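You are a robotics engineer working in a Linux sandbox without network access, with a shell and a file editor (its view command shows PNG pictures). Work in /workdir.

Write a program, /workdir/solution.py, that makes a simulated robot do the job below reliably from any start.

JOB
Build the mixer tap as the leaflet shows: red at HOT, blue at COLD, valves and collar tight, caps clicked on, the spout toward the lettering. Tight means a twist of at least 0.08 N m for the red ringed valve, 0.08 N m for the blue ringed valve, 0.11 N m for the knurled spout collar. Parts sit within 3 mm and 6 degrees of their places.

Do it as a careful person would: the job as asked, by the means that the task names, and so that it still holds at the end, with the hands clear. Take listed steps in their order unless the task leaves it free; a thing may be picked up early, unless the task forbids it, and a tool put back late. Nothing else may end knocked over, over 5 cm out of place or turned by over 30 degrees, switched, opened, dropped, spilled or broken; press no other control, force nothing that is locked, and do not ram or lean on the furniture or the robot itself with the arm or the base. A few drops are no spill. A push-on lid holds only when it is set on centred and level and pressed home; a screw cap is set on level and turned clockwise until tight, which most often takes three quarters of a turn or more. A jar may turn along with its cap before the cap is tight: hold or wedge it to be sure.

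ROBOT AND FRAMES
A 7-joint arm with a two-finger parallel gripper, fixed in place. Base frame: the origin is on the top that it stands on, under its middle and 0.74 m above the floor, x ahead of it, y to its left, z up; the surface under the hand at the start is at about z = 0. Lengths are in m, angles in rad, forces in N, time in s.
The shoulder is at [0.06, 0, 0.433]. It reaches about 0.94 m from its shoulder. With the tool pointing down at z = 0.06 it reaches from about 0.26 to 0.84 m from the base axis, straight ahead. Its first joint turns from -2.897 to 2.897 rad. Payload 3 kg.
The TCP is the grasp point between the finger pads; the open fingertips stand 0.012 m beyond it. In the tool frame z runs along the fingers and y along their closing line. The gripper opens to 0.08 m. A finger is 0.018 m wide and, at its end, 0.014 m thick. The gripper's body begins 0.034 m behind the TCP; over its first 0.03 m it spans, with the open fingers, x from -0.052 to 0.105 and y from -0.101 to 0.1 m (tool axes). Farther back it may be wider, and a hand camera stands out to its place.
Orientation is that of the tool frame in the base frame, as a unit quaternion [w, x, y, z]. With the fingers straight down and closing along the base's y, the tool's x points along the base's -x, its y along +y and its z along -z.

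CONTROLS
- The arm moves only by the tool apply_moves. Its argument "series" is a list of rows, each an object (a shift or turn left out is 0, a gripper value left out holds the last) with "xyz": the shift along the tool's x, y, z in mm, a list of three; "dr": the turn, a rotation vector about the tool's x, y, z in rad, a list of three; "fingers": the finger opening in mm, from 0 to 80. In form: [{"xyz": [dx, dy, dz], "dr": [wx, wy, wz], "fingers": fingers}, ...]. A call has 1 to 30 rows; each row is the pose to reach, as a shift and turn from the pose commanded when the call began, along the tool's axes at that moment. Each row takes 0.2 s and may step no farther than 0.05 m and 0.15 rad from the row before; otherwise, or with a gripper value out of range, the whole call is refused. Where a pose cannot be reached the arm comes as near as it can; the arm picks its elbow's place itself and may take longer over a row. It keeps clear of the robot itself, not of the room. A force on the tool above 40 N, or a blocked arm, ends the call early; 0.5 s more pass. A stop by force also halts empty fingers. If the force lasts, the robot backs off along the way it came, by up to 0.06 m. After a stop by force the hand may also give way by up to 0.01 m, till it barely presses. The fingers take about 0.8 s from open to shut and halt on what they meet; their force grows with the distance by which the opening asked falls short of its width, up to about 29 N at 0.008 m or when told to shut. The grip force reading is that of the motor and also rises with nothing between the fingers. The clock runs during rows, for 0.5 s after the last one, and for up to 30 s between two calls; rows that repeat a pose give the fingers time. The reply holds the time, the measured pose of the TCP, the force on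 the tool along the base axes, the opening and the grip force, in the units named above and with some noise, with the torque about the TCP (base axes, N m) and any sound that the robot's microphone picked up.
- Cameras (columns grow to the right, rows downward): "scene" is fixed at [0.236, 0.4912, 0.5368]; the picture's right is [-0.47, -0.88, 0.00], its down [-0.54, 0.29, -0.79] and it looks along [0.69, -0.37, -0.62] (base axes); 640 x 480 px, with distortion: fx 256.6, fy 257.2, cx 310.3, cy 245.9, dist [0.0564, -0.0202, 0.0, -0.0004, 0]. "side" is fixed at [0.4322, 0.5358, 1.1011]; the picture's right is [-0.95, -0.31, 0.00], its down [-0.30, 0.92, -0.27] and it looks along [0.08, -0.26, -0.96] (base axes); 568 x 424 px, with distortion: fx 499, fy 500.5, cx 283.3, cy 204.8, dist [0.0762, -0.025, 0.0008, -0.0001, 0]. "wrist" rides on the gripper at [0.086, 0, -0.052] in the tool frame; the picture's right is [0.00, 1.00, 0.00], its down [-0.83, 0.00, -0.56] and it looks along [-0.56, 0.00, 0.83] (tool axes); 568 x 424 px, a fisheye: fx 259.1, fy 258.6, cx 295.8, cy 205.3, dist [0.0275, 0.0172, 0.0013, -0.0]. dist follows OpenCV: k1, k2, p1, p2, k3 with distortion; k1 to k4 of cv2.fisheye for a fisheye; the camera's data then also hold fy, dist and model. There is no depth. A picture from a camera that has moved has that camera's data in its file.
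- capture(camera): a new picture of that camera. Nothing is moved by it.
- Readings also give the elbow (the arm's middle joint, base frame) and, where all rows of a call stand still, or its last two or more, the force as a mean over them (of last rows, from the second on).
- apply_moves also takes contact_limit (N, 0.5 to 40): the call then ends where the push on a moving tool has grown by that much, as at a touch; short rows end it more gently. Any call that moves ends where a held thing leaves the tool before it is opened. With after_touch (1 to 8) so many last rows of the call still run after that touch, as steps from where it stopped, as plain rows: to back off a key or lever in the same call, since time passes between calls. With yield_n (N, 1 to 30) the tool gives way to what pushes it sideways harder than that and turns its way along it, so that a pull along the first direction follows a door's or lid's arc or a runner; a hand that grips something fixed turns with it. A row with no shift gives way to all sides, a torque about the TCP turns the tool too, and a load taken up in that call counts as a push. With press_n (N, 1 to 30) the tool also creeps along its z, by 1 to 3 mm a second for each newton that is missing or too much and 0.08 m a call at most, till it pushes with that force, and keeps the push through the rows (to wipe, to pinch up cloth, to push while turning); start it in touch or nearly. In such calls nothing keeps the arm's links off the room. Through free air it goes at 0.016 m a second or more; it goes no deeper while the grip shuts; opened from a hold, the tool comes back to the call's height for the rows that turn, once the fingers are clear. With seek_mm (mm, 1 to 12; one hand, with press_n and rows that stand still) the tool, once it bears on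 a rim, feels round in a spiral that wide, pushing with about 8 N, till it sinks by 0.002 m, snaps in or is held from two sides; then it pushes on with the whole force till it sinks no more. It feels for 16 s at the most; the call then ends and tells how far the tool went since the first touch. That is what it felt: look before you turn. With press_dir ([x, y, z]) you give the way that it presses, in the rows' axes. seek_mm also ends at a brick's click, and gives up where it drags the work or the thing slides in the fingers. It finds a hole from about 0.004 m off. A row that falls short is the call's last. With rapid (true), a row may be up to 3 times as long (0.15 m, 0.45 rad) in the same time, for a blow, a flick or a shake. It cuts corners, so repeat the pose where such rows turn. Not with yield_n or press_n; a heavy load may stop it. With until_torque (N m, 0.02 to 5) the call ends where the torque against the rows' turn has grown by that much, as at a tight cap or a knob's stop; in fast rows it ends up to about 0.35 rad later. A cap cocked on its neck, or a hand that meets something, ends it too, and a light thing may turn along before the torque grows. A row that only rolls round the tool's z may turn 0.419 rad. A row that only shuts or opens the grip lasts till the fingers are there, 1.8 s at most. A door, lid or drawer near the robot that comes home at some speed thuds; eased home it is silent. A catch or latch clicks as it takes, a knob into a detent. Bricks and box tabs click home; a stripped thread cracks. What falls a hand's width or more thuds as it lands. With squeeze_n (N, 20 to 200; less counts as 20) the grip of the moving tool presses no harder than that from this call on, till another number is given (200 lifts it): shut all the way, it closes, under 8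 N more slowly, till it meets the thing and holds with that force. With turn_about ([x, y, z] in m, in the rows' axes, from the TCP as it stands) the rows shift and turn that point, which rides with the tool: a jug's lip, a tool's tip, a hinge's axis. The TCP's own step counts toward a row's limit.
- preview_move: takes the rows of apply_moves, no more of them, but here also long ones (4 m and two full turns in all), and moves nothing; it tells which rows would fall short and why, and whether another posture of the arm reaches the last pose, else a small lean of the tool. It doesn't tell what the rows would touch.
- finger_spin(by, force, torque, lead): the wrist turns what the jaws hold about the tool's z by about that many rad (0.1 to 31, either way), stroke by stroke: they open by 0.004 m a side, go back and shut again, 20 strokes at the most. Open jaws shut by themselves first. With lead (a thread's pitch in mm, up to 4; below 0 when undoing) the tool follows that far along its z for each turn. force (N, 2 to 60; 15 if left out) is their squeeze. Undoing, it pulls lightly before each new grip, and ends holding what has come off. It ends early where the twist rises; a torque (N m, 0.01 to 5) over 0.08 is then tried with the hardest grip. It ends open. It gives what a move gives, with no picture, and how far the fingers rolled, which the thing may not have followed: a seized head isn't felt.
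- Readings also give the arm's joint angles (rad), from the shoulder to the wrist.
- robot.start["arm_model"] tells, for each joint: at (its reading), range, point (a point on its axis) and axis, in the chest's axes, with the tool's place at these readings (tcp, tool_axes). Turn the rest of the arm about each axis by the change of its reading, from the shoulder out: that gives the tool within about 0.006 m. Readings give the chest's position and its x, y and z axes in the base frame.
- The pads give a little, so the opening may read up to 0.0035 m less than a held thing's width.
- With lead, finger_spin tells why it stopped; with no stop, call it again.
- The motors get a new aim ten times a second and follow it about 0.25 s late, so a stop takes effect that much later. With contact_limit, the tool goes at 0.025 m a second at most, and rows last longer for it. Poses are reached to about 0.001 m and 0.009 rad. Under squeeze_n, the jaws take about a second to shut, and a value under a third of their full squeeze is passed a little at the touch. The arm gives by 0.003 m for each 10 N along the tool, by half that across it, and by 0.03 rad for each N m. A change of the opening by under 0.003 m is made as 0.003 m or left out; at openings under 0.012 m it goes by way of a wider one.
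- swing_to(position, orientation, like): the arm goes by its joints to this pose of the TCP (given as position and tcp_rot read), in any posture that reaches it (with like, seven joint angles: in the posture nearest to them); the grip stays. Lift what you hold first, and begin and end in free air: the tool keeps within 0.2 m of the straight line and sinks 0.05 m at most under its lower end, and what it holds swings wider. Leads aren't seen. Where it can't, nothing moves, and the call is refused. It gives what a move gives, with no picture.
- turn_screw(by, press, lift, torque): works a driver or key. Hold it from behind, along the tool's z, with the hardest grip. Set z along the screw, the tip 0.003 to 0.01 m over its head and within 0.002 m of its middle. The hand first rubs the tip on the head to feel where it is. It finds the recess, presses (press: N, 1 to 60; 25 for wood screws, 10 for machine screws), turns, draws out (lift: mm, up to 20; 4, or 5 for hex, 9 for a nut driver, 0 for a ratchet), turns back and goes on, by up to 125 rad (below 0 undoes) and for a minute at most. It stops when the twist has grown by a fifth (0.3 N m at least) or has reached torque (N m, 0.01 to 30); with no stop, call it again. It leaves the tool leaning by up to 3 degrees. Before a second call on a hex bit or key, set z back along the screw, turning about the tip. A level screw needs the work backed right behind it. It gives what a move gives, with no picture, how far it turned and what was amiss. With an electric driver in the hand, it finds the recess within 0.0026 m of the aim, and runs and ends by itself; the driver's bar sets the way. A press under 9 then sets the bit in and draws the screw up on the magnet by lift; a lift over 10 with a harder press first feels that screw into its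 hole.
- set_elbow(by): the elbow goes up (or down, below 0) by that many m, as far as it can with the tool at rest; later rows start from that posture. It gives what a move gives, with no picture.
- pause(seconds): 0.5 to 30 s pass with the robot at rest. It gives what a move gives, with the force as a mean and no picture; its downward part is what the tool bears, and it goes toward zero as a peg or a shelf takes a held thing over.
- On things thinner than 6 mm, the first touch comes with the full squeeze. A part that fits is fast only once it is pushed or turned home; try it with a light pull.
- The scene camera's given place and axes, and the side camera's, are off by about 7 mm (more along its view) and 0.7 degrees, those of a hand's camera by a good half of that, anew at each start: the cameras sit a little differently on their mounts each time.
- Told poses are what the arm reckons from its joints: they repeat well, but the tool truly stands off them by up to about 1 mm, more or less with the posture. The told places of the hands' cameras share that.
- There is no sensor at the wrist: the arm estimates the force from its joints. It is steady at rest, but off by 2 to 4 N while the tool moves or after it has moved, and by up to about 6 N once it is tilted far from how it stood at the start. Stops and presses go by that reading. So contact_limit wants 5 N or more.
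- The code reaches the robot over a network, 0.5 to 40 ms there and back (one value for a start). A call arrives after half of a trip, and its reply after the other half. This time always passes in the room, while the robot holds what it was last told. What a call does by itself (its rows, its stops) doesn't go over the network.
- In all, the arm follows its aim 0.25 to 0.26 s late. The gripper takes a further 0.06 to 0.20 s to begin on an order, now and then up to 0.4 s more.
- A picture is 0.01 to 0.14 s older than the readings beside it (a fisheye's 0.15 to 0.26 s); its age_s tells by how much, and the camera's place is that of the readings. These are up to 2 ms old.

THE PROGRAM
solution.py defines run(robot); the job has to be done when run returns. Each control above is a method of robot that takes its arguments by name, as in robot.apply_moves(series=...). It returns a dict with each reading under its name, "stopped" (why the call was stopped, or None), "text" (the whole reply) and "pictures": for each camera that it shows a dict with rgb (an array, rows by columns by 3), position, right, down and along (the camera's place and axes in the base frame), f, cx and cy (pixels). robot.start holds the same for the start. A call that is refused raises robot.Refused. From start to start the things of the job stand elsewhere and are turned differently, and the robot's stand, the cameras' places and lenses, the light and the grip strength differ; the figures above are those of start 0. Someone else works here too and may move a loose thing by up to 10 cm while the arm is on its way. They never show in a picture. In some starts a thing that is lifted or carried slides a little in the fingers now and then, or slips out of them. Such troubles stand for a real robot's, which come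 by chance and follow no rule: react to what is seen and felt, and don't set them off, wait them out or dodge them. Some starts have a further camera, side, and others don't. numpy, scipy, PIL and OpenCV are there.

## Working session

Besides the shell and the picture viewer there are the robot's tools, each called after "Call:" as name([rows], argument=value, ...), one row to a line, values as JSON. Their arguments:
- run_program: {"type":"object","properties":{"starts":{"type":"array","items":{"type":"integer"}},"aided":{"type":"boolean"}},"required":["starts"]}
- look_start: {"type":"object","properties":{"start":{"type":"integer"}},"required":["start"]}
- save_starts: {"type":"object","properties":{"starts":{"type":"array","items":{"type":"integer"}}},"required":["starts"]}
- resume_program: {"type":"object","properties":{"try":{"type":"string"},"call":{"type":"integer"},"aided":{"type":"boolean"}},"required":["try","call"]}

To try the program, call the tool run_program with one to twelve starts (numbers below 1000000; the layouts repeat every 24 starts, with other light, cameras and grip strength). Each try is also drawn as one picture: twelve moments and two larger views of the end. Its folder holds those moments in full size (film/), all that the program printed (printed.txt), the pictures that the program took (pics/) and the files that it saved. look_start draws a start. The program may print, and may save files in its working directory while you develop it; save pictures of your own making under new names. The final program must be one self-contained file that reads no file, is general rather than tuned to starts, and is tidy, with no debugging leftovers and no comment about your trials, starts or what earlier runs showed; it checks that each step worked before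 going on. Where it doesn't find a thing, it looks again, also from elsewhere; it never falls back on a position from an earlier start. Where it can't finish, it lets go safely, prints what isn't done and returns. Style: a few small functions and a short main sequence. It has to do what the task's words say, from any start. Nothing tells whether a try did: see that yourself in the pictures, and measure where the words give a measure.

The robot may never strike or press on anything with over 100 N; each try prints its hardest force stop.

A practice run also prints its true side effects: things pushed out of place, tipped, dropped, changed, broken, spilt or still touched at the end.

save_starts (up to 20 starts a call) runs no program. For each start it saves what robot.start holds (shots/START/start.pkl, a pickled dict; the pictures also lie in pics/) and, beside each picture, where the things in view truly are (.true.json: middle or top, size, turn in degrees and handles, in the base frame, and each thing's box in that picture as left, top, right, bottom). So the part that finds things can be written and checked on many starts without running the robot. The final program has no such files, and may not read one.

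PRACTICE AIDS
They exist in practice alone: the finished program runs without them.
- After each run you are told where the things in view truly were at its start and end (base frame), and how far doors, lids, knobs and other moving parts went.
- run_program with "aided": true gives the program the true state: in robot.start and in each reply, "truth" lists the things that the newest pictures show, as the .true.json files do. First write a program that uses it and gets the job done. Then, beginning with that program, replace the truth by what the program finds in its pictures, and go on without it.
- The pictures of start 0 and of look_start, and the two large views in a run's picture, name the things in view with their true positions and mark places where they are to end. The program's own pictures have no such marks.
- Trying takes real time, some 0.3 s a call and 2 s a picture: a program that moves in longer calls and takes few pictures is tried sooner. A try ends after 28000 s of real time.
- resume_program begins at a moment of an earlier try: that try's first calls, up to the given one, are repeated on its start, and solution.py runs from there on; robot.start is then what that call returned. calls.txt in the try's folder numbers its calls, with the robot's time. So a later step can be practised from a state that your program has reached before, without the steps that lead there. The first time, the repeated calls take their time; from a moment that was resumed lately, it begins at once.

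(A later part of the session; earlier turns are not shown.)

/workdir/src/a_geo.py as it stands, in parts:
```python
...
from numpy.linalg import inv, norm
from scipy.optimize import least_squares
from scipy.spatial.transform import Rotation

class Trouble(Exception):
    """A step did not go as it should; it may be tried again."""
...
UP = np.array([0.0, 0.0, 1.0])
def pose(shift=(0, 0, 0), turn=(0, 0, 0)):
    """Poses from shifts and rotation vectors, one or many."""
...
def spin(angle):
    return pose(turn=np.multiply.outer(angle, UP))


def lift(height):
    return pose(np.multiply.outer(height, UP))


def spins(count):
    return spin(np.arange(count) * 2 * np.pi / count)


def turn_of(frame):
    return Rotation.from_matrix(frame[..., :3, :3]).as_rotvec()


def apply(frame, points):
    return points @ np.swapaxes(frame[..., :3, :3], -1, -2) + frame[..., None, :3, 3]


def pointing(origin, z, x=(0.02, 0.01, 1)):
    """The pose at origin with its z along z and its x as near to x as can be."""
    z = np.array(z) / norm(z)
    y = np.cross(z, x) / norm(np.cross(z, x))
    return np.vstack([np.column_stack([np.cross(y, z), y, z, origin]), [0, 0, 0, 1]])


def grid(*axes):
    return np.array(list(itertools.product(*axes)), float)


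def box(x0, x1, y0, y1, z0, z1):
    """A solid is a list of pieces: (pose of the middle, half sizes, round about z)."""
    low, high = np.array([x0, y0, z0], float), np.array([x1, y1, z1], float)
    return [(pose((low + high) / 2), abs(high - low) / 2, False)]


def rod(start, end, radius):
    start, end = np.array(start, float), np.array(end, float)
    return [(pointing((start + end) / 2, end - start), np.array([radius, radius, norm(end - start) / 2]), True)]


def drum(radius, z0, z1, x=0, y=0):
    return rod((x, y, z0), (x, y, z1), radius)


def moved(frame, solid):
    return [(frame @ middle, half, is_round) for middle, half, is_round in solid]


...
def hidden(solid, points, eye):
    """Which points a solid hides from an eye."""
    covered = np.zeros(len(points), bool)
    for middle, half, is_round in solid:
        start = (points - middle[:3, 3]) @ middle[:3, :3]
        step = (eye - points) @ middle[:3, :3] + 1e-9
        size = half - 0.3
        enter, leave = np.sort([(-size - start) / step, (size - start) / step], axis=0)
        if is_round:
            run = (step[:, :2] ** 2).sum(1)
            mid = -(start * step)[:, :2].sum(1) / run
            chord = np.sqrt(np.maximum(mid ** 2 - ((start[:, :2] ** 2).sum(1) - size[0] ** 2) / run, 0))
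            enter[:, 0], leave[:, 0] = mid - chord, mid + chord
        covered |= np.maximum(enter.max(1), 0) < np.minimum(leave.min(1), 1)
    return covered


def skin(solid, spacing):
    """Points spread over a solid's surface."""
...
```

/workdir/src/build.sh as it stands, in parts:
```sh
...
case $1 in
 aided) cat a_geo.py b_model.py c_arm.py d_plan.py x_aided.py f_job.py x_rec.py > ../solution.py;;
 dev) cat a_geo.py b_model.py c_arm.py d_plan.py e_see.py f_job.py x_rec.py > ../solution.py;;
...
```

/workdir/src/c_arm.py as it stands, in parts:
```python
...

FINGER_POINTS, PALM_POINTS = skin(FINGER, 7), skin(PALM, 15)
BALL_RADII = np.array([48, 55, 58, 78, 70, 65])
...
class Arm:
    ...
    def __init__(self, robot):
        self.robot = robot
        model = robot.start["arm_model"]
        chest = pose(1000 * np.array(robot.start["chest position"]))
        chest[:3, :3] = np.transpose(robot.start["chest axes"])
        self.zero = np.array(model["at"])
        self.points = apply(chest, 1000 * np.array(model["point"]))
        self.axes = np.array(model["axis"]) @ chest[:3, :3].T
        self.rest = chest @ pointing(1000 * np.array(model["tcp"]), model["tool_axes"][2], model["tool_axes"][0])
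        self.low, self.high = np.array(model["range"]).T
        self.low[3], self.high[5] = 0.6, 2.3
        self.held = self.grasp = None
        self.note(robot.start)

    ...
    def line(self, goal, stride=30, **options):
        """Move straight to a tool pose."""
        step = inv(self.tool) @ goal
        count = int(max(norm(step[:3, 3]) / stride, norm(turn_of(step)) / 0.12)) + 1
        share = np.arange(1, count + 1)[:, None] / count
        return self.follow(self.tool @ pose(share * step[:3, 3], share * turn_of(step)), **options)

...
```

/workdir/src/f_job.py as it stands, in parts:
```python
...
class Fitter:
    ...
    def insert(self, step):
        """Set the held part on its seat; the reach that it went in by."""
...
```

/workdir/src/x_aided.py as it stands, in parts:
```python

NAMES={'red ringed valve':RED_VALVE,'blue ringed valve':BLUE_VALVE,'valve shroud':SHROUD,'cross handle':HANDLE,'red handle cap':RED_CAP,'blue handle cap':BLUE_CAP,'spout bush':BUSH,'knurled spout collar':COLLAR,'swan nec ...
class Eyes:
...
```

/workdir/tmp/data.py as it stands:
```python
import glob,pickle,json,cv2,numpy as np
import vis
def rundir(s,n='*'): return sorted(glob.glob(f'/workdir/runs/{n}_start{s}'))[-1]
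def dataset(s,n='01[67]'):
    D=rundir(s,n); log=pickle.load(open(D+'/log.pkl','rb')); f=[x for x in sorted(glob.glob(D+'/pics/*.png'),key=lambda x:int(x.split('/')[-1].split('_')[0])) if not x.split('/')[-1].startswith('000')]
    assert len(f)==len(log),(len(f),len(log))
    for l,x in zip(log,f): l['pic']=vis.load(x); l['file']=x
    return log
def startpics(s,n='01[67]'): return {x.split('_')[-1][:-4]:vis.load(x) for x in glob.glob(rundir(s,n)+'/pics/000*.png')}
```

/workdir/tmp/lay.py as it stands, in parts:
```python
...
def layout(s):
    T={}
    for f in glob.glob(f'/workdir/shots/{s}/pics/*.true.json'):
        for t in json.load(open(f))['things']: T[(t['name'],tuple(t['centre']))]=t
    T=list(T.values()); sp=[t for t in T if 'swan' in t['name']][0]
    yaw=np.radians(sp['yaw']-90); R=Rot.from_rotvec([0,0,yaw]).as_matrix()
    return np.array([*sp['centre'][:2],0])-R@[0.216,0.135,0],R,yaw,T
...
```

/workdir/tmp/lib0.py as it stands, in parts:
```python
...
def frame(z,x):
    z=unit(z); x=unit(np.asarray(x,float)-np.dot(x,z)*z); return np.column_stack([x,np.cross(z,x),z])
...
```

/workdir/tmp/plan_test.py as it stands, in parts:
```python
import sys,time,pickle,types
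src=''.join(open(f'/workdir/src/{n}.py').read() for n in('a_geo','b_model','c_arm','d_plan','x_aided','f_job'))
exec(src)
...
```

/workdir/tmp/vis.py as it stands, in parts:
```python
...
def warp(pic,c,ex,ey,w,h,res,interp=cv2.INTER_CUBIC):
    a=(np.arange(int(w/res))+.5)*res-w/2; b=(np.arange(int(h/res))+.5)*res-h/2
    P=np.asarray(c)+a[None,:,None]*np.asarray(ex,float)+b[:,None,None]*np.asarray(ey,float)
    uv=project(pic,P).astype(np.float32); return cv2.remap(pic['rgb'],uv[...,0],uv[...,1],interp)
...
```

View /workdir/tmp/a.png

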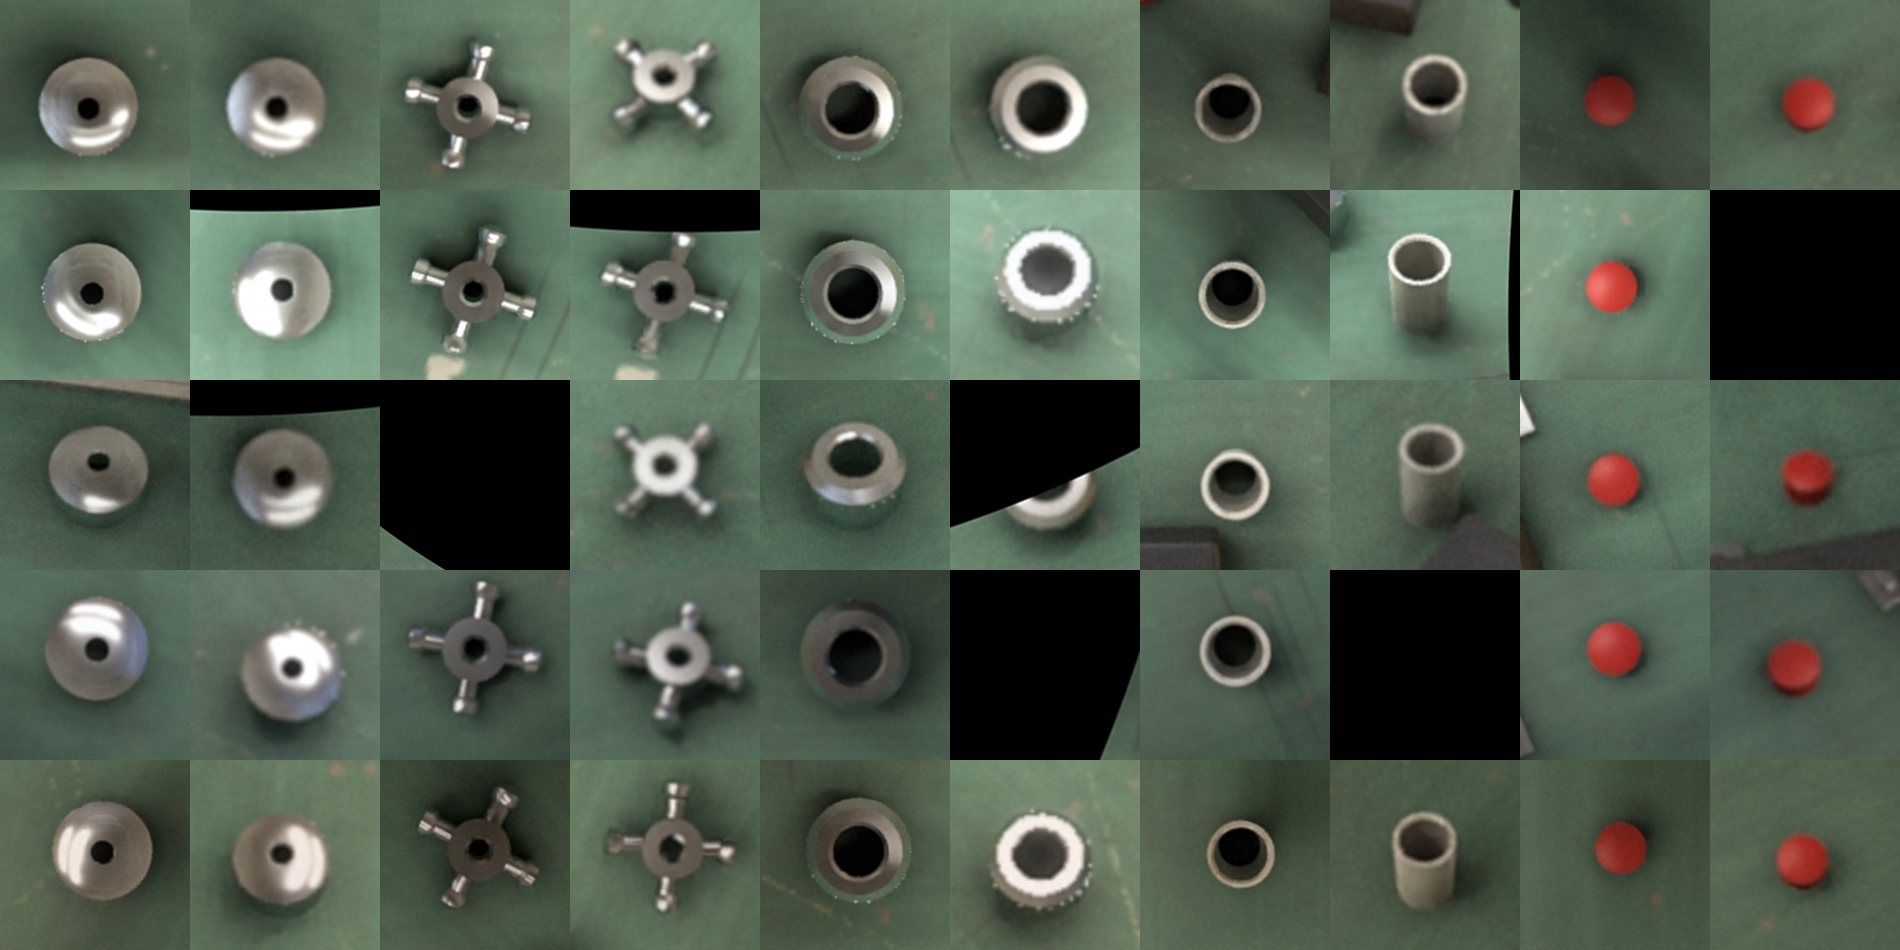

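```bash
cd /workdir/src && python3 - <<'E'
s=open('a_geo.py').read()
s=s.replace("from scipy.optimize import least_squares\n","")
s=s.replace('''    covered = np.zeros(len(points), bool)
    for middle, half, is_round in solid:
''','''    covered = np.zeros(len(points), bool)
    low, high = np.minimum(points.min(0), eye), np.maximum(points.max(0), eye)
    for middle, half, is_round in solid:
        if (abs(np.clip(middle[:3, 3], low, high) - middle[:3, 3]) > abs(middle[:3, :3]) @ half).any():
            continue
''')
s+='''

def circle(radius, height, x=0, y=0):
    """Lines are drawn as marks: a point and a second one just beside it along the line."""
    angle = np.linspace(0, 2 * np.pi, int(10 + 2 * radius), endpoint=False)[:, None] + [0, 0.01]
    return np.stack([x + radius * np.cos(angle), y + radius * np.sin(angle), height + 0 * angle], axis=-1)


def stroke(start, end, spacing=2.5):
    count = int(norm(np.subtract(end, start)) / spacing) + 1
    share = (np.arange(count)[:, None] + [0.5, 0.55]) / count
    return np.array(start) + share[..., None] * np.subtract(end, start)


def rectangle(x0, x1, y0, y1, height):
    corners = [(x0, y0, height), (x1, y0, height), (x1, y1, height), (x0, y1, height)]
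    return np.vstack([stroke(corners[k - 1], corners[k], 6) for k in range(4)])


def flanks(r0, z0, r1, z1, eye):
    """The two lines in which an eye sees the sides of a cone about z end."""
    grazing = (r0 + (r1 - r0) * (eye[2] - z0) / (z1 - z0)) / (np.hypot(*eye[:2]) + 1e-9)
    if abs(grazing) >= 1:
        return np.empty((0, 2, 3))
    angles = np.arctan2(eye[1], eye[0]) + np.array([-1, 1]) * np.arccos(grazing)
    return np.vstack([stroke((r0 * c, r0 * s, z0), (r1 * c, r1 * s, z1)) for c, s in zip(np.cos(angles), np.sin(angles))])
'''
open('a_geo.py','w').write(s)
E
cat > b_model.py <<'E'


# ---------------------------------------------------------------- what the things are like

# The hand, in the tool frame. A finger is given from the face of its pad.
FINGER = box(-9, 9, 0, 14, -8, 12) + box(-10, 10, 2, 21, -18, -8) + box(-10.5, 10.5, 4, 26, -34, -18)
PALM = box(-21, 21, -101, 101, -46, -34) + box(-32, 32, -102, 102, -105, -46) + box(-52, -30, -16, 16, -84, -44)
CAMERA_CASE = box(69, 106, -17, 17, -86, -47) + box(30, 70, -12, 12, -105, -70)
CAMERA = pointing((86, 0, -52), (-0.5618, 0, 0.8272), (0, 1, 0))

# The robot's own plate, column and pole, in the base frame.
STAND = box(-201, 151, -131, 221, 72, 101) + drum(90, 100, 520, x=60) + drum(40, 100, 900, x=-170, y=180)

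# The tap's frame: origin on the table under the middle port, x from HOT to COLD, y away from the lettering.
PLATE_TOP, RACK_TOP, PORT_TOP, NECK_TOP = 28.0, 36.0, 74.0, 78.6
HOT, COLD = -90.0, 90.0
DOTS = np.array([(-114, -48, PLATE_TOP), (66, -48, PLATE_TOP)])
RACK_HOLES = np.array([(-40, 135, 16), (30, 135, 16)])
SPOUT_HOLE = (160, 135, 4)
FIXTURE = (box(-160, 160, -70, 70, 0, PLATE_TOP) + box(-115, 115, -23, 23, PLATE_TOP, 50)
           + drum(20, 50, PORT_TOP, HOT) + drum(20, 50, PORT_TOP, COLD) + drum(16, 50, NECK_TOP)
           + box(-70, 190, 110, 160, 0, RACK_TOP) + box(-182, 182, -11, 11, 0, 4) + box(-92, 212, 124, 146, 0, 4))
FIXTURE_LINES = np.vstack([rectangle(-160, 160, -70, 70, PLATE_TOP), rectangle(-70, 190, 110, 160, RACK_TOP),
                           circle(12.8, NECK_TOP), circle(16, NECK_TOP)]
                          + [circle(11, z, x, y) for x, y, z in DOTS]
                          + [circle(9.5, RACK_TOP, x, y) for x, y, _ in RACK_HOLES]
                          + [circle(radius, PORT_TOP, x) for radius in (10.6, 20) for x in (HOT, COLD)])
WALL = box(-900, 900, 440, 600, 0, 1200)

# The leaflet's frame: origin under the middle of its front edge, y backward.
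LEAFLET_LEAN = pose(turn=(-0.468, 0, 0))
LEAFLET = moved(LEAFLET_LEAN, box(-212, 212, 0, 30, 0, 300)) + box(-212, 212, 100, 195, 0, 190)

GREEN, PLAIN, RED, BLUE, BRASS = range(5)


@dataclass
class Grasp:
    tool: np.ndarray              # the tool's pose in the part's frame
    width: float
    cost: float = 0.0


def across(place, width, cost=0.0, leans=(0, -10, 10, -18, 18, -25, 25, -32, 32, -40, -48)):
    """Grasps across a part's axis, with the hand leaning by so many degrees toward its camera."""
    return [Grasp(place @ pose(turn=(0, np.radians(lean), 0)) @ pose(turn=(np.pi, 0, 0)), width, cost + (lean / 25) ** 2)
            for lean in leans]


@dataclass(eq=False)
class Kind:
    """A kind of part, in its own frame: origin in the middle of its foot, z up its axis."""
    name: str
    profile: list                 # up the outside and in over the top: (radius, height, paint up to here)
    grasps: list                  # those with which it can be fitted
    holds: list = field(default_factory=list)     # further ones that only serve to move it
    tubes: list = field(default_factory=list)
    symmetry: int = 24

    def __post_init__(self):
        self.bands = [(*a[:2], *b) for a, b in zip(self.profile, self.profile[1:])]
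        self.solid = sum((drum(min(r0, r1), z0, z1) for r0, z0, r1, z1, _ in self.bands if z1 > z0 + 1), self.tubes)
        self.points = skin(self.solid, 7)
        self.height = self.points[:, 2].max()
        slopes = np.array([np.arctan2(z1 - z0, r1 - r0) for r0, z0, r1, z1, _ in self.bands])
        creases = np.concatenate([[True], abs(np.diff(slopes)) > 0.5, [True]])
        self.rings = np.vstack([circle(r, z) for (r, z, _), crease in zip(self.profile, creases) if crease and r > 0])
        patches = [(circle((r0 + r1) / 2, (z0 + z1) / 2)[::2, 0], slope, paint)
                   for (r0, z0, r1, z1, paint), slope in zip(self.bands, slopes) if paint is not None]
        self.dabs = np.vstack([points for points, _, _ in patches])
        self.normals = np.vstack([points * [1, 1, 0] / np.hypot(*points[0, :2]) * np.sin(slope) - UP * np.cos(slope)
                                  for points, slope, _ in patches])
        self.paints = np.concatenate([[paint] * len(points) for points, _, paint in patches])

    def lines(self, eye):
        """The marks of the edges that the part may show to an eye."""
        marks = [self.rings] + [flanks(r0, z0, r1, z1, eye) for r0, z0, r1, z1, _ in self.bands if z1 > z0 + 0.4]
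        for middle, (radius, _, half), _ in self.tubes:
            marks.append(apply(middle, flanks(radius, -half, radius, half, apply(inv(middle), eye[None])[0])))
        return np.vstack(marks)


def valve_kind(name, paint):
    profile = [(8.2, 0, None), (8.2, 6, paint), (9, 6, None), (9, 20, BRASS), (11.3, 20, None), (11.3, 33.5, BRASS),
               (8, 33.5, BRASS), (8, 38.5, paint), (4, 38.5, paint), (4, 54, BRASS), (4, 69, BRASS), (0, 69, None)]
    grasps = (across(lift(36), 24) + across(pose((5.8, 0, 31)), 24, 0, (42, 48, 55, 65, 78, 90))
              + across(pose((-5.8, 0, 31)), 24, 0, (-55, -65, -78, -90)))
    ends = [Grasp(pose((up, side, 34.5)) @ pose(turn=(0, -np.pi / 2, 0)) @ spin(turn), 69, 1 + abs(side) / 4 + up / 10)
            for up in (3, 5.5) for side in (0, -3.5, 3.5, -7, 7) for turn in (np.pi / 2, -np.pi / 2)]
    sides = [Grasp(pose((3.5, 0, height)) @ pose(turn=(0, -np.pi / 2, 0)) @ spin(turn), width, cost)
             for height, width, cost in ((27, 24, 0), (9, 18, 2), (50, 8, 3)) for turn in (0, np.pi)]
    return Kind(name, profile, grasps, ends + sides)


def cap_kind(name, paint):
    return Kind(name, [(10.5, 0, None), (10.5, 11.5, paint), (6, 13.5, paint), (0, 14, paint)],
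                across(lift(13.5), 21) + across(lift(16.5), 21, 0.5))


def spout_kind():
    path = [(0, 0, 36)] + [(56 + 56 * np.cos(a), 0, 139 + 55 * np.sin(a)) for a in np.linspace(np.pi, 0, 13)] + [(112, 0, 106)]
    return Kind("spout", [(10, 0, None), (10, 32, None), (13.5, 32, None), (13.5, 36, None), (10, 36, PLAIN)],
                across(pose((38, 0, 191), np.pi * UP), 21), tubes=sum((rod(a, b, 10) for a, b in zip(path, path[1:])), []),
                symmetry=1)


def handle_kind():
    arm = rod((12.5, 0, 12), (21, 0, 12), 3.7) + rod((22, 0, 12), (28.5, 0, 12), 5)
    diagonal = spin(np.pi / 4)
    return Kind("handle", [(12.5, 0, None), (12.5, 18, None), (5.7, 18, PLAIN)],
                across(lift(14.5) @ diagonal, 29) + across(lift(17) @ diagonal, 29, 0.5) + across(lift(16), 57, 3),
                tubes=sum((moved(quarter, arm) for quarter in spins(4)), []), symmetry=4)


RED_VALVE, BLUE_VALVE = VALVES = valve_kind("red valve", RED), valve_kind("blue valve", BLUE)
RED_CAP, BLUE_CAP = CAPS = cap_kind("red cap", RED), cap_kind("blue cap", BLUE)
HANDLE, SPOUT = handle_kind(), spout_kind()
SHROUD = Kind("shroud", [(20, 0, None), (20, 17.5, None), (14, 21.7, PLAIN), (4.5, 24, PLAIN)], across(lift(16.5), 40))
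BUSH = Kind("bush", [(12.5, 0, None), (12.5, 40, PLAIN), (10.5, 40, PLAIN)], across(lift(41), 25) + across(lift(44), 25, 0.3))
COLLAR = Kind("collar", [(21, 0, None), (21, 21.5, None), (17, 27, PLAIN), (11.5, 27, PLAIN)], across(lift(22), 42))


@dataclass(eq=False)
class Thing:
    kind: Kind
    pose: np.ndarray
    fitted: bool = False
    score: float = 0.0            # how well it matched the pictures

    @property
    def middle(self):
        return apply(self.pose, self.kind.points).mean(0)


class World:
    """What is known of the room."""

    def __init__(self):
        self.tap = self.leaflet = None
        self.things = []

    def furniture(self):
        solid = list(STAND)
        if self.tap is not None:
            solid += moved(self.tap, FIXTURE + WALL)
        if self.leaflet is not None:
            solid += moved(self.leaflet, LEAFLET)
        return solid

    def solid(self, *without):
        return sum((moved(t.pose, t.kind.solid) for t in self.things if t not in without), self.furniture())

    def loose(self, kind):
        return [t for t in self.things if t.kind is kind and not t.fitted]
E
sed -i 's/skin(PALM, 15)/skin(PALM + CAMERA_CASE, 15)/' c_arm.py
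cat > e_pic.py <<'E'


# ---------------------------------------------------------------- reading pictures

def ramp(value, low, high):
    return np.clip((value - low) / (high - low), 0, 1)


def blur(image, sigma):
    return cv2.GaussianBlur(image, (0, 0), sigma)


def sample(image, pixels):
    pixels = pixels.astype(np.float32)
    return cv2.remap(image, pixels[..., 0], pixels[..., 1], cv2.INTER_LINEAR)


def hues(rgb):
    """The logarithms of red and of blue over green."""
    image = blur(rgb.astype(np.float32), 0.8) + 4
    return np.log(image[..., [0, 2]] / image[..., 1:2])


class Picture:
    """A picture of the hand's camera, with maps of its paints and of the directions of its edges."""

    def __init__(self, data, mount, green, width):
        self.lens = data
        self.told = pointing(1000 * np.array(data["position"]), data["along"], data["right"])
        self.pose = self.told @ mount
        jaw = box(-12, 12, width / 2 - 0.5, width / 2 + 17, -10, 14) + box(-13, 13, width / 2, width / 2 + 30, -34, -10)
        self.hand = moved(self.told @ inv(CAMERA), jaw + moved(spin(np.pi), jaw) + box(-40, 28, -110, 110, -60, -30))
        self.tone = blur(data["rgb"].astype(np.float32), 0.7)
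        red, blue = np.moveaxis(hues(data["rgb"]) - green, -1, 0)
        self.paint = np.stack([ramp(np.hypot(red, blue), 0.19, 0.09), ramp(np.hypot(red - 0.26, blue - 0.1), 0.2, 0.1),
                               ramp(red + 0.5 * np.minimum(blue, 0), 0.55, 0.85), ramp(blue - red, 0.15, 0.4),
                               ramp(-blue, 0.3, 0.5) * ramp(red, 0.1, 0.3) * ramp(red, 1.0, 0.8)], axis=-1)
        dy, dx = np.gradient(np.log(self.tone + 15), axis=(0, 1))
        energy = (dx ** 2 + dy ** 2).sum(-1, keepdims=True) + 0.05 ** 2
        self.grain = np.stack([(dx ** 2 - dy ** 2).sum(-1), 2 * (dx * dy).sum(-1)], axis=-1) / energy

    @property
    def eye(self):
        return self.pose[:3, 3]

    def project(self, points, camera=None):
        camera = self.pose if camera is None else camera
        local = (points - camera[:3, 3]) @ camera[:3, :3]
        off_axis = norm(local[..., :2], axis=-1, keepdims=True) + 1e-9
        angle = np.arctan2(off_axis, local[..., 2:])
        bent = angle * np.polyval([*self.lens["dist"][3::-1], 1], angle ** 2)
        return local[..., :2] * bent / off_axis * [self.lens["f"], self.lens["fy"]] + [self.lens["cx"], self.lens["cy"]]

    def hit(self, pixels, height):
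        """Where the rays of some pixels meet a level plane."""
        flat = (np.array(pixels, float) - [self.lens["cx"], self.lens["cy"]]) / [self.lens["f"], self.lens["fy"]]
        bent = angle = norm(flat, axis=-1, keepdims=True) + 1e-9
        for _ in range(6):
            angle = bent / np.polyval([*self.lens["dist"][3::-1], 1], angle ** 2)
        rays = np.concatenate([flat / bent * np.sin(angle), np.cos(angle)], axis=-1) @ self.pose[:3, :3].T
        return self.eye + rays * (height - self.eye[2]) / np.minimum(rays[..., 2:], -0.02)

    def shows(self, points, solid=()):
        """Which points lie in the picture, with neither the hand nor a solid in front."""
        pixels = self.project(points)
        size = np.array(self.tone.shape[1::-1])
        inside = ((pixels > 4) & (pixels < size - 5)).all(-1) & (norm(pixels - size / 2, axis=-1) < 0.47 * size[0])
        if inside.any():
            inside[inside] = ~hidden(self.hand + list(solid), points[inside], self.eye)
        return inside

    def normals(self, marks):
        pixels = self.project(marks)
        along = pixels[:, 1] - pixels[:, 0]
        return pixels[:, 0], along[:, ::-1] * [1, -1] / (norm(along, axis=1, keepdims=True) + 1e-12)

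    def edge_match(self, marks, shifts, spread=1.0):
        """For each shift of some marks, how many of them lie on edges that run their way."""
        x, y = self.normals(marks)[1].T
        grain = sample(blur(self.grain, spread), self.project(marks[:, 0] + shifts[:, None]))
        return (grain * np.column_stack([x * x - y * y, 2 * x * y])).sum((1, 2))

    def edges_near(self, marks, reach):
        """The nearest clear edge across each mark: where it is, its normal, and whether there is one."""
        pixels, normals = self.normals(marks)
        steps = np.arange(-reach - 1, reach + 1.01, 0.25)
        tones = sample(self.tone, pixels[:, None] + steps[:, None] * normals[:, None])
        slopes, steps = norm(tones[:, 4:] - tones[:, :-4], axis=2), steps[2:-2]
        peak = np.clip(np.argmax(slopes * np.exp(-0.5 * (steps / reach) ** 2), axis=1), 2, len(steps) - 3)
        before, top, after = (slopes[np.arange(len(peak)), peak + k] for k in (-2, 0, 2))
        offset = steps[peak] + 0.5 * np.clip(0.5 * (before - after) / (before - 2 * top + after - 1e-6), -1, 1)
        return pixels + offset[:, None] * normals, normals, (top > 5) & (top > 0.97 * np.maximum(before, after))

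    def blobs(self, paint, least=6):
        """The middles of the patches of one paint."""
        _, _, stats, middles = cv2.connectedComponentsWithStats((self.paint[..., paint] > 0.5).astype(np.uint8))
        return middles[1:][stats[1:, cv2.CC_STAT_AREA] >= least]


def visible_lines(picture, kind, place, solid):
    marks = kind.lines(apply(inv(place), picture.eye[None])[0])
    return marks[picture.shows(apply(place, marks[:, 0]), solid + moved(place, kind.solid))]


def match(pictures, kind, place, solid, shifts=np.zeros((1, 3)), spread=1.0):
    """How well a part, shifted from a pose in each of several ways, fits the pictures' edges and paints (0 to 1)."""
    edges, marked = np.zeros(len(shifts)), 12.0
    paints, dabbed = np.zeros((5, len(shifts))), np.zeros(5)
    for picture in pictures:
        marks = apply(place, visible_lines(picture, kind, place, solid))
        dabs = apply(place, kind.dabs)
        sight = (picture.eye - dabs) / norm(picture.eye - dabs, axis=1, keepdims=True)
        seen = ((kind.normals @ place[:3, :3].T * sight).sum(1) > 0.35) & picture.shows(dabs, solid + moved(place, kind.solid))
        weight = (150 / max(norm(picture.eye - dabs.mean(0)), 150)) ** 2
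        if len(marks) and seen.any():
            edges += weight * picture.edge_match(marks, shifts, spread)
            marked += weight * len(marks)
            for paint in set(kind.paints[seen]):
                points = dabs[seen & (kind.paints == paint)] + shifts[:, None]
                paints[paint] += weight * sample(picture.paint[..., paint], picture.project(points)).sum(1)
                dabbed[paint] += weight * points.shape[1]
    colours = np.mean([paints[paint] / (dabbed[paint] + 1) for paint in set(kind.paints)], axis=0)
    return np.sqrt(np.maximum(edges / marked, 0) * colours)


def hunt(pictures, kind, places, solid, shifts, spread=1.5):
    """The best match among some poses and shifts of a part."""
    best = Thing(kind, places[0])
    for place in places:
        scores = match(pictures, kind, place, solid, shifts, spread)
        if scores.max() > best.score:
            best = Thing(kind, pose(shifts[scores.argmax()]) @ place, score=scores.max())
    return best


def adjust(misses, spreads, values, scale):
    """Least squares that shrug off misses beyond a scale (pixels); each value is expected within its spread of 0."""
    for _ in range(3):
        miss = misses(values * spreads)
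        slopes = np.array([misses((values + 1e-3 * unit) * spreads) - miss for unit in np.eye(len(values))]) / 1e-3
        weighted = slopes / (1 + (miss / scale) ** 2)
        values = values - np.linalg.solve(weighted @ slopes.T + np.eye(len(values)), weighted @ miss + values)
    return values


def edge_misses(picture, marks, place, reach):
    """A function of a thing's and the camera's pose: how far its marks lie from the edges found near them."""
    if not len(marks):
        return lambda *_: np.empty(0)
    found, normals, clear = picture.edges_near(apply(place, marks), reach)
    return lambda new, camera=None: ((picture.project(apply(new, marks[:, 0]), camera) - found) * normals).sum(1)[clear]


def refine(pictures, lines, place, pivot, spreads, reaches=(3, 2, 1.5)):
    """Shift and turn a pose about a pivot's axes till the marks that lines(picture, pose) gives lie on edges."""
    def placed(change):
        return pivot @ pose(change[:3], change[3:]) @ inv(pivot) @ place

    values, spreads = np.zeros(6), np.array(spreads, float)
    for reach in reaches:
        now = placed(values * spreads)
        views = [edge_misses(picture, lines(picture, now), now, reach) for picture in pictures]
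        values = adjust(lambda change: np.concatenate([view(placed(change)) for view in views]), spreads, values, reach / 3)
    return placed(values * spreads)
E
cat > /workdir/tmp/vt.py <<'E'
import sys,time,types,pickle
sys.path.insert(0,'/workdir/tmp')
import data,vis,lay
def load_src(*names):
    exec(''.join(open(f'/workdir/src/{n}.py').read() for n in names),globals())
load_src('a_geo','b_model','c_arm','d_plan','e_pic')
NAMES={'red ringed valve':RED_VALVE,'blue ringed valve':BLUE_VALVE,'valve shroud':SHROUD,'cross handle':HANDLE,'red handle cap':RED_CAP,'blue handle cap':BLUE_CAP,'spout bush':BUSH,'knurled spout collar':COLLAR,'swan neck spout':SPOUT}
def true_tap(s):
    c,R,yaw,T=lay.layout(s%24); return pose(np.round(c*100)*10,np.round(yaw/(np.pi/4))*np.pi/4*UP)
def overlay(pic,marks,c,size=80,px=240,text=''):
    f=dict(pic.lens); f['position']=pic.eye/1000; f['right'],f['down'],f['along']=pic.pose[:3,:3].T
    al=c-pic.eye; al/=norm(al); ex=np.cross(al,UP); ex=ex/norm(ex) if norm(ex)>.2 else f['right']; ey=np.cross(al,ex)
    im=vis.warp(f,c/1000,ex,ey,size/1000*1.0001,size/1000*1.0001,size/px/1000).copy()
    if len(marks):
      d=marks[:,0]-pic.eye; q=pic.eye+d*((c-pic.eye)@al/(d@al))[:,None]-c
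      for u,v in zip(q@ex,q@ey): cv2.circle(im,(int((u/size*px+px/2-.5)*8),int((v/size*px+px/2-.5)*8)),5,(0,255,255),-1,cv2.LINE_AA,3)
    cv2.putText(im,text,(3,14),0,.45,(255,255,0),1,cv2.LINE_AA); return im
E
cat > e_see.py <<'E'


# ---------------------------------------------------------------- finding things

def level_shifts(reach, step):
    shifts = grid(*[np.arange(-reach, reach + 0.01, step)] * 2, [0])
    return shifts[norm(shifts, axis=1) <= reach + 0.01]


def table_hue(rgb):
    """The hue of the green table in a picture, or None if too little of it shows."""
    hue = hues(rgb)
    red, blue = hue[..., 0], hue[..., 1]
    green = (red < -0.1) & (blue < -0.02) & (red + blue < -0.22) & (abs(red - blue) < 0.25)
    return np.median(hue[green], axis=0) if green.mean() > 0.05 else None


def tap_lines(picture, tap, solid=()):
    return FIXTURE_LINES[picture.shows(apply(tap, FIXTURE_LINES[:, 0]), moved(tap, FIXTURE) + list(solid))]


def shift_tap(picture, tap, reach):
    """The tap's pose near a guess as one picture has it, and how well it fits there."""
    marks = tap_lines(picture, tap)
    if len(marks) < 80:
        return tap, 0.0
    shifts = np.vstack([level_shifts(reach, 2) + height * UP for height in np.arange(-12, 13, 4)])
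    tap = pose(shifts[picture.edge_match(apply(tap, marks), shifts, 2).argmax()]) @ tap
    tap = refine([picture], tap_lines, tap, tap, [6, 6, 6, 0.01, 0.01, 0.04], (5, 3, 2))
    marks = tap_lines(picture, tap)
    return tap, picture.edge_match(apply(tap, marks), np.zeros((1, 3)))[0] / max(len(marks), 80)


def spot_tap(picture):
    """The tap's pose from the red and the blue dot on its plate, or None."""
    best = None, 0.25
    for red, blue in itertools.product(*(picture.hit(picture.blobs(paint), PLATE_TOP) for paint in (RED, BLUE))):
        if abs(norm(blue - red) - norm(DOTS[1] - DOTS[0])) < 15:
            guess = pose((red + blue) / 2, np.arctan2(*(blue - red)[1::-1]) * UP) @ pose(-DOTS.mean(0))
            best = max(best, shift_tap(picture, guess, 6), key=lambda option: option[1])
    return None if best[0] is None else pose(best[0][:3, 3] * [1, 1, 0], np.arctan2(*best[0][1::-1, 0]) * UP)


def calibrate(pictures, tap):
    """The tap's pose and the camera's true seat on the hand, from pictures taken from several sides."""
    def solved(change):
        return tap @ pose((*change[:2], 0), change[2] * UP), pose(change[3:6], change[6:])

    values, spreads = np.zeros(9), np.array([20, 20, 0.05, 6, 6, 8, 0.01, 0.01, 0.01])
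    fits = [(picture, *shift_tap(picture, tap, 22)) for picture in pictures]
    views = [(picture, edge_misses(picture, tap_lines(picture, own), own, 1.5)) for picture, own, score in fits if score > 0.25]
    if len(views) < 3:
        raise Trouble("the tap does not show clearly")
    for scale in (20, 5, 1.5, 0.5):
        values = adjust(lambda change: np.concatenate([view(solved(change)[0], picture.told @ solved(change)[1])
                                                       for picture, view in views]), spreads, values, scale)
    return solved(values * spreads)
E
cat > /workdir/tmp/t1.py <<'E'
from vt import *
import vt; vt.load_src('e_see'); from vt import *
out={}
for s in range(24,48):
    t0=time.time(); L=[l for l in data.dataset(s) if l['cam']=='wrist']; p0=data.startpics(s)['wrist']; g=table_hue(p0['rgb']); T=true_tap(s)
    P0=Picture(p0,np.eye(4),g,80); tap=spot_tap(P0); e0=None if tap is None else np.round((tap-T)[:2,3])
    P=[Picture(l['pic'],np.eye(4),g,80) for l in L[:4]]
    if tap is None: tap=spot_tap(P[0])
    sc=[round(float(shift_tap(p,tap,22)[1]),2) for p in P]
    tap,m=calibrate(P,tap); out[s]=(tap,m,g)
    dev=[]
    for l in L[:14]:
        p=Picture(l['pic'],m,g,80)
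        if len(tap_lines(p,tap))>250: dev.append((refine([p],tap_lines,tap,tap,[2,2,2,0,0,.005])-tap)[:3,3])
    print(s,e0,sc,np.round((tap-T)[:2,3],2),round(turn_of(inv(T)@tap)[2]*1000,1),np.round(m[:3,3],1),np.round(turn_of(m)*1000),'dev',np.round(np.abs(dev).max(0),2),round(time.time()-t0,1))
pickle.dump(out,open('mounts.pkl','wb'))
E
cd /workdir/tmp && python3 t1.py
```

```text
24 [-6. -4.] [0.71, 0.75, 0.76, 0.75] [-1.07 -1.6 ] -2.9 [2.2 0.7 3.9] [-6. -4. -2.] dev [1.4  0.88 0.75] 1.9
25 [ 4. -7.] [0.72, 0.77, 0.73, 0.77] [-0.11 -4.23] -1.7 [ 1.5 -2.4 -5.3] [-1.  2.  2.] dev [0.2  0.12 0.53] 1.8
26 [2. 4.] [0.71, 0.75, 0.75, 0.76] [-4.36  2.67] -0.2 [ 0.2 -0.2 -4.5] [ 5. -4.  7.] dev [0.69 0.41 0.88] 2.0
27 [ 3. -4.] [0.7, 0.74, 0.76, 0.74] [ 0.69 -0.57] 2.7 [ 1.1 -3.3 -0.5] [ 2.  4. -5.] dev [1.18 0.91 0.81] 2.0
28 [4. 2.] [0.72, 0.74, 0.68, 0.73] [-0.33 -0.2 ] 1.8 [-2.7 -6.3 -2.6] [-7.  4. -7.] dev [1.01 0.84 1.18] 1.9
29 [ 3. -2.] [0.73, 0.75, 0.69, 0.73] [-0.25 -0.48] -0.9 [ 0.7 -0.2 -3.1] [ 3.  1. -2.] dev [0.27 0.4  0.47] 1.8
30 [-0.  1.] [0.69, 0.75, 0.76, 0.75] [-1.43 -2.04] 1.1 [-2.1 -1.3 -6.8] [-8. -1. -1.] dev [0.95 0.43 0.86] 1.8
31 [ 3. -6.] [0.65, 0.66, 0.71, 0.73] [ 0.89 -1.73] 3.5 [ 4.1 -4.1  2.7] [ -4.   5. -19.] dev [0.87 1.24 1.4 ] 1.7
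32 [ 5. -5.] [0.73, 0.68, 0.69, 0.75] [ 0.31 -0.29] -1.7 [ 3.7 -2.7 -7.9] [-5.  0. -1.] dev [0.34 0.68 1.18] 1.8
33 [ 1. -4.] [0.66, 0.69, 0.74, 0.72] [ 0.06 -2.31] -1.5 [ 0.4 -1.4 -4. ] [-6.  1.  5.] dev [1.19 0.65 0.18] 1.7
34 [ 9. -2.] [0.72, 0.7, 0.64, 0.68] [ 0.27 -0.43] -2.3 [-1.  -2.4 -5.7] [9. 2. 2.] dev [1.13 0.3  0.62] 1.8
35 [-8. -1.] [0.73, 0.71, 0.75, 0.74] [-0.92  0.18] -1.5 [-0.8  3.   4.5] [-6.  3.  1.] dev [1.28 0.75 0.67] 1.8
36 None [0.75, 0.67, 0.7, 0.74] [-0.63 -0.63] -4.8 [-6.8  3.2 -7.3] [-6.  6. -8.] dev [0.21 0.1  0.2 ] 1.5
37 [ 4. -6.] [0.68, 0.7, 0.75, 0.73] [-0.77 -3.47] 1.2 [-0.8 -3.3 -6.9] [-10.   5.  -9.] dev [0.85 1.56 0.62] 1.8
38 [ 0. -3.] [0.71, 0.75, 0.72, 0.74] [-1.42 -2.64] -4.0 [-1.7  0.9  0.6] [ 4.  6. -5.] dev [1.21 0.63 0.63] 1.8
39 [ 6. -4.] [0.65, 0.66, 0.75, 0.71] [3.79 3.1 ] 1.3 [ 5.1 -1.4  0.4] [ 1.  4. -4.] dev [1.04 0.52 0.87] 1.7
40 [-3. -1.] [0.71, 0.72, 0.7, 0.72] [-0.3   0.08] -2.6 [ 1.4 -0.1  4.2] [-6.  1. -7.] dev [2.06 0.92 0.59] 1.7
41 [-4.  2.] [0.75, 0.66, 0.66, 0.68] [-0.68  0.1 ] 0.7 [-2.6  2.3 -0.7] [-4.  2. -1.] dev [0.41 0.33 0.72] 1.8
42 [-3. -1.] [0.71, 0.73, 0.74, 0.73] [-0.7  -0.53] -2.1 [-1.2  1.9  2.6] [2. 3. 5.] dev [0.93 0.63 0.53] 1.7
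43 [-5. -0.] [0.72, 0.75, 0.75, 0.73] [0.42 0.97] -2.5 [0.  3.8 2.6] [-5.  1. 11.] dev [1.17 0.78 1.45] 1.8
44 [-8. -0.] [0.69, 0.73, 0.72, 0.72] [0.03 0.55] -1.6 [0.1 2.9 8.8] [-3. -2.  6.] dev [0.51 0.77 0.42] 1.8
45 [ -5. -10.] [0.7, 0.73, 0.75, 0.73] [ 0.43 -2.51] 0.2 [ 3.1 -0.4  4.1] [-8.  9.  3.] dev [1.4  0.52 1.11] 1.8
46 [ 3. -0.] [0.73, 0.73, 0.75, 0.74] [3.62 1.66] -2.0 [ 0.6  0.7 -1.3] [-2. -2. -1.] dev [0.87 0.55 0.67] 1.7
47 [-5. -0.] [0.74, 0.75, 0.69, 0.73] [-0.11  0.55] -1.7 [ 0.3 -0.8  5.7] [-7. -0. -1.] dev [0.44 0.39 0.1 ] 1.7
```

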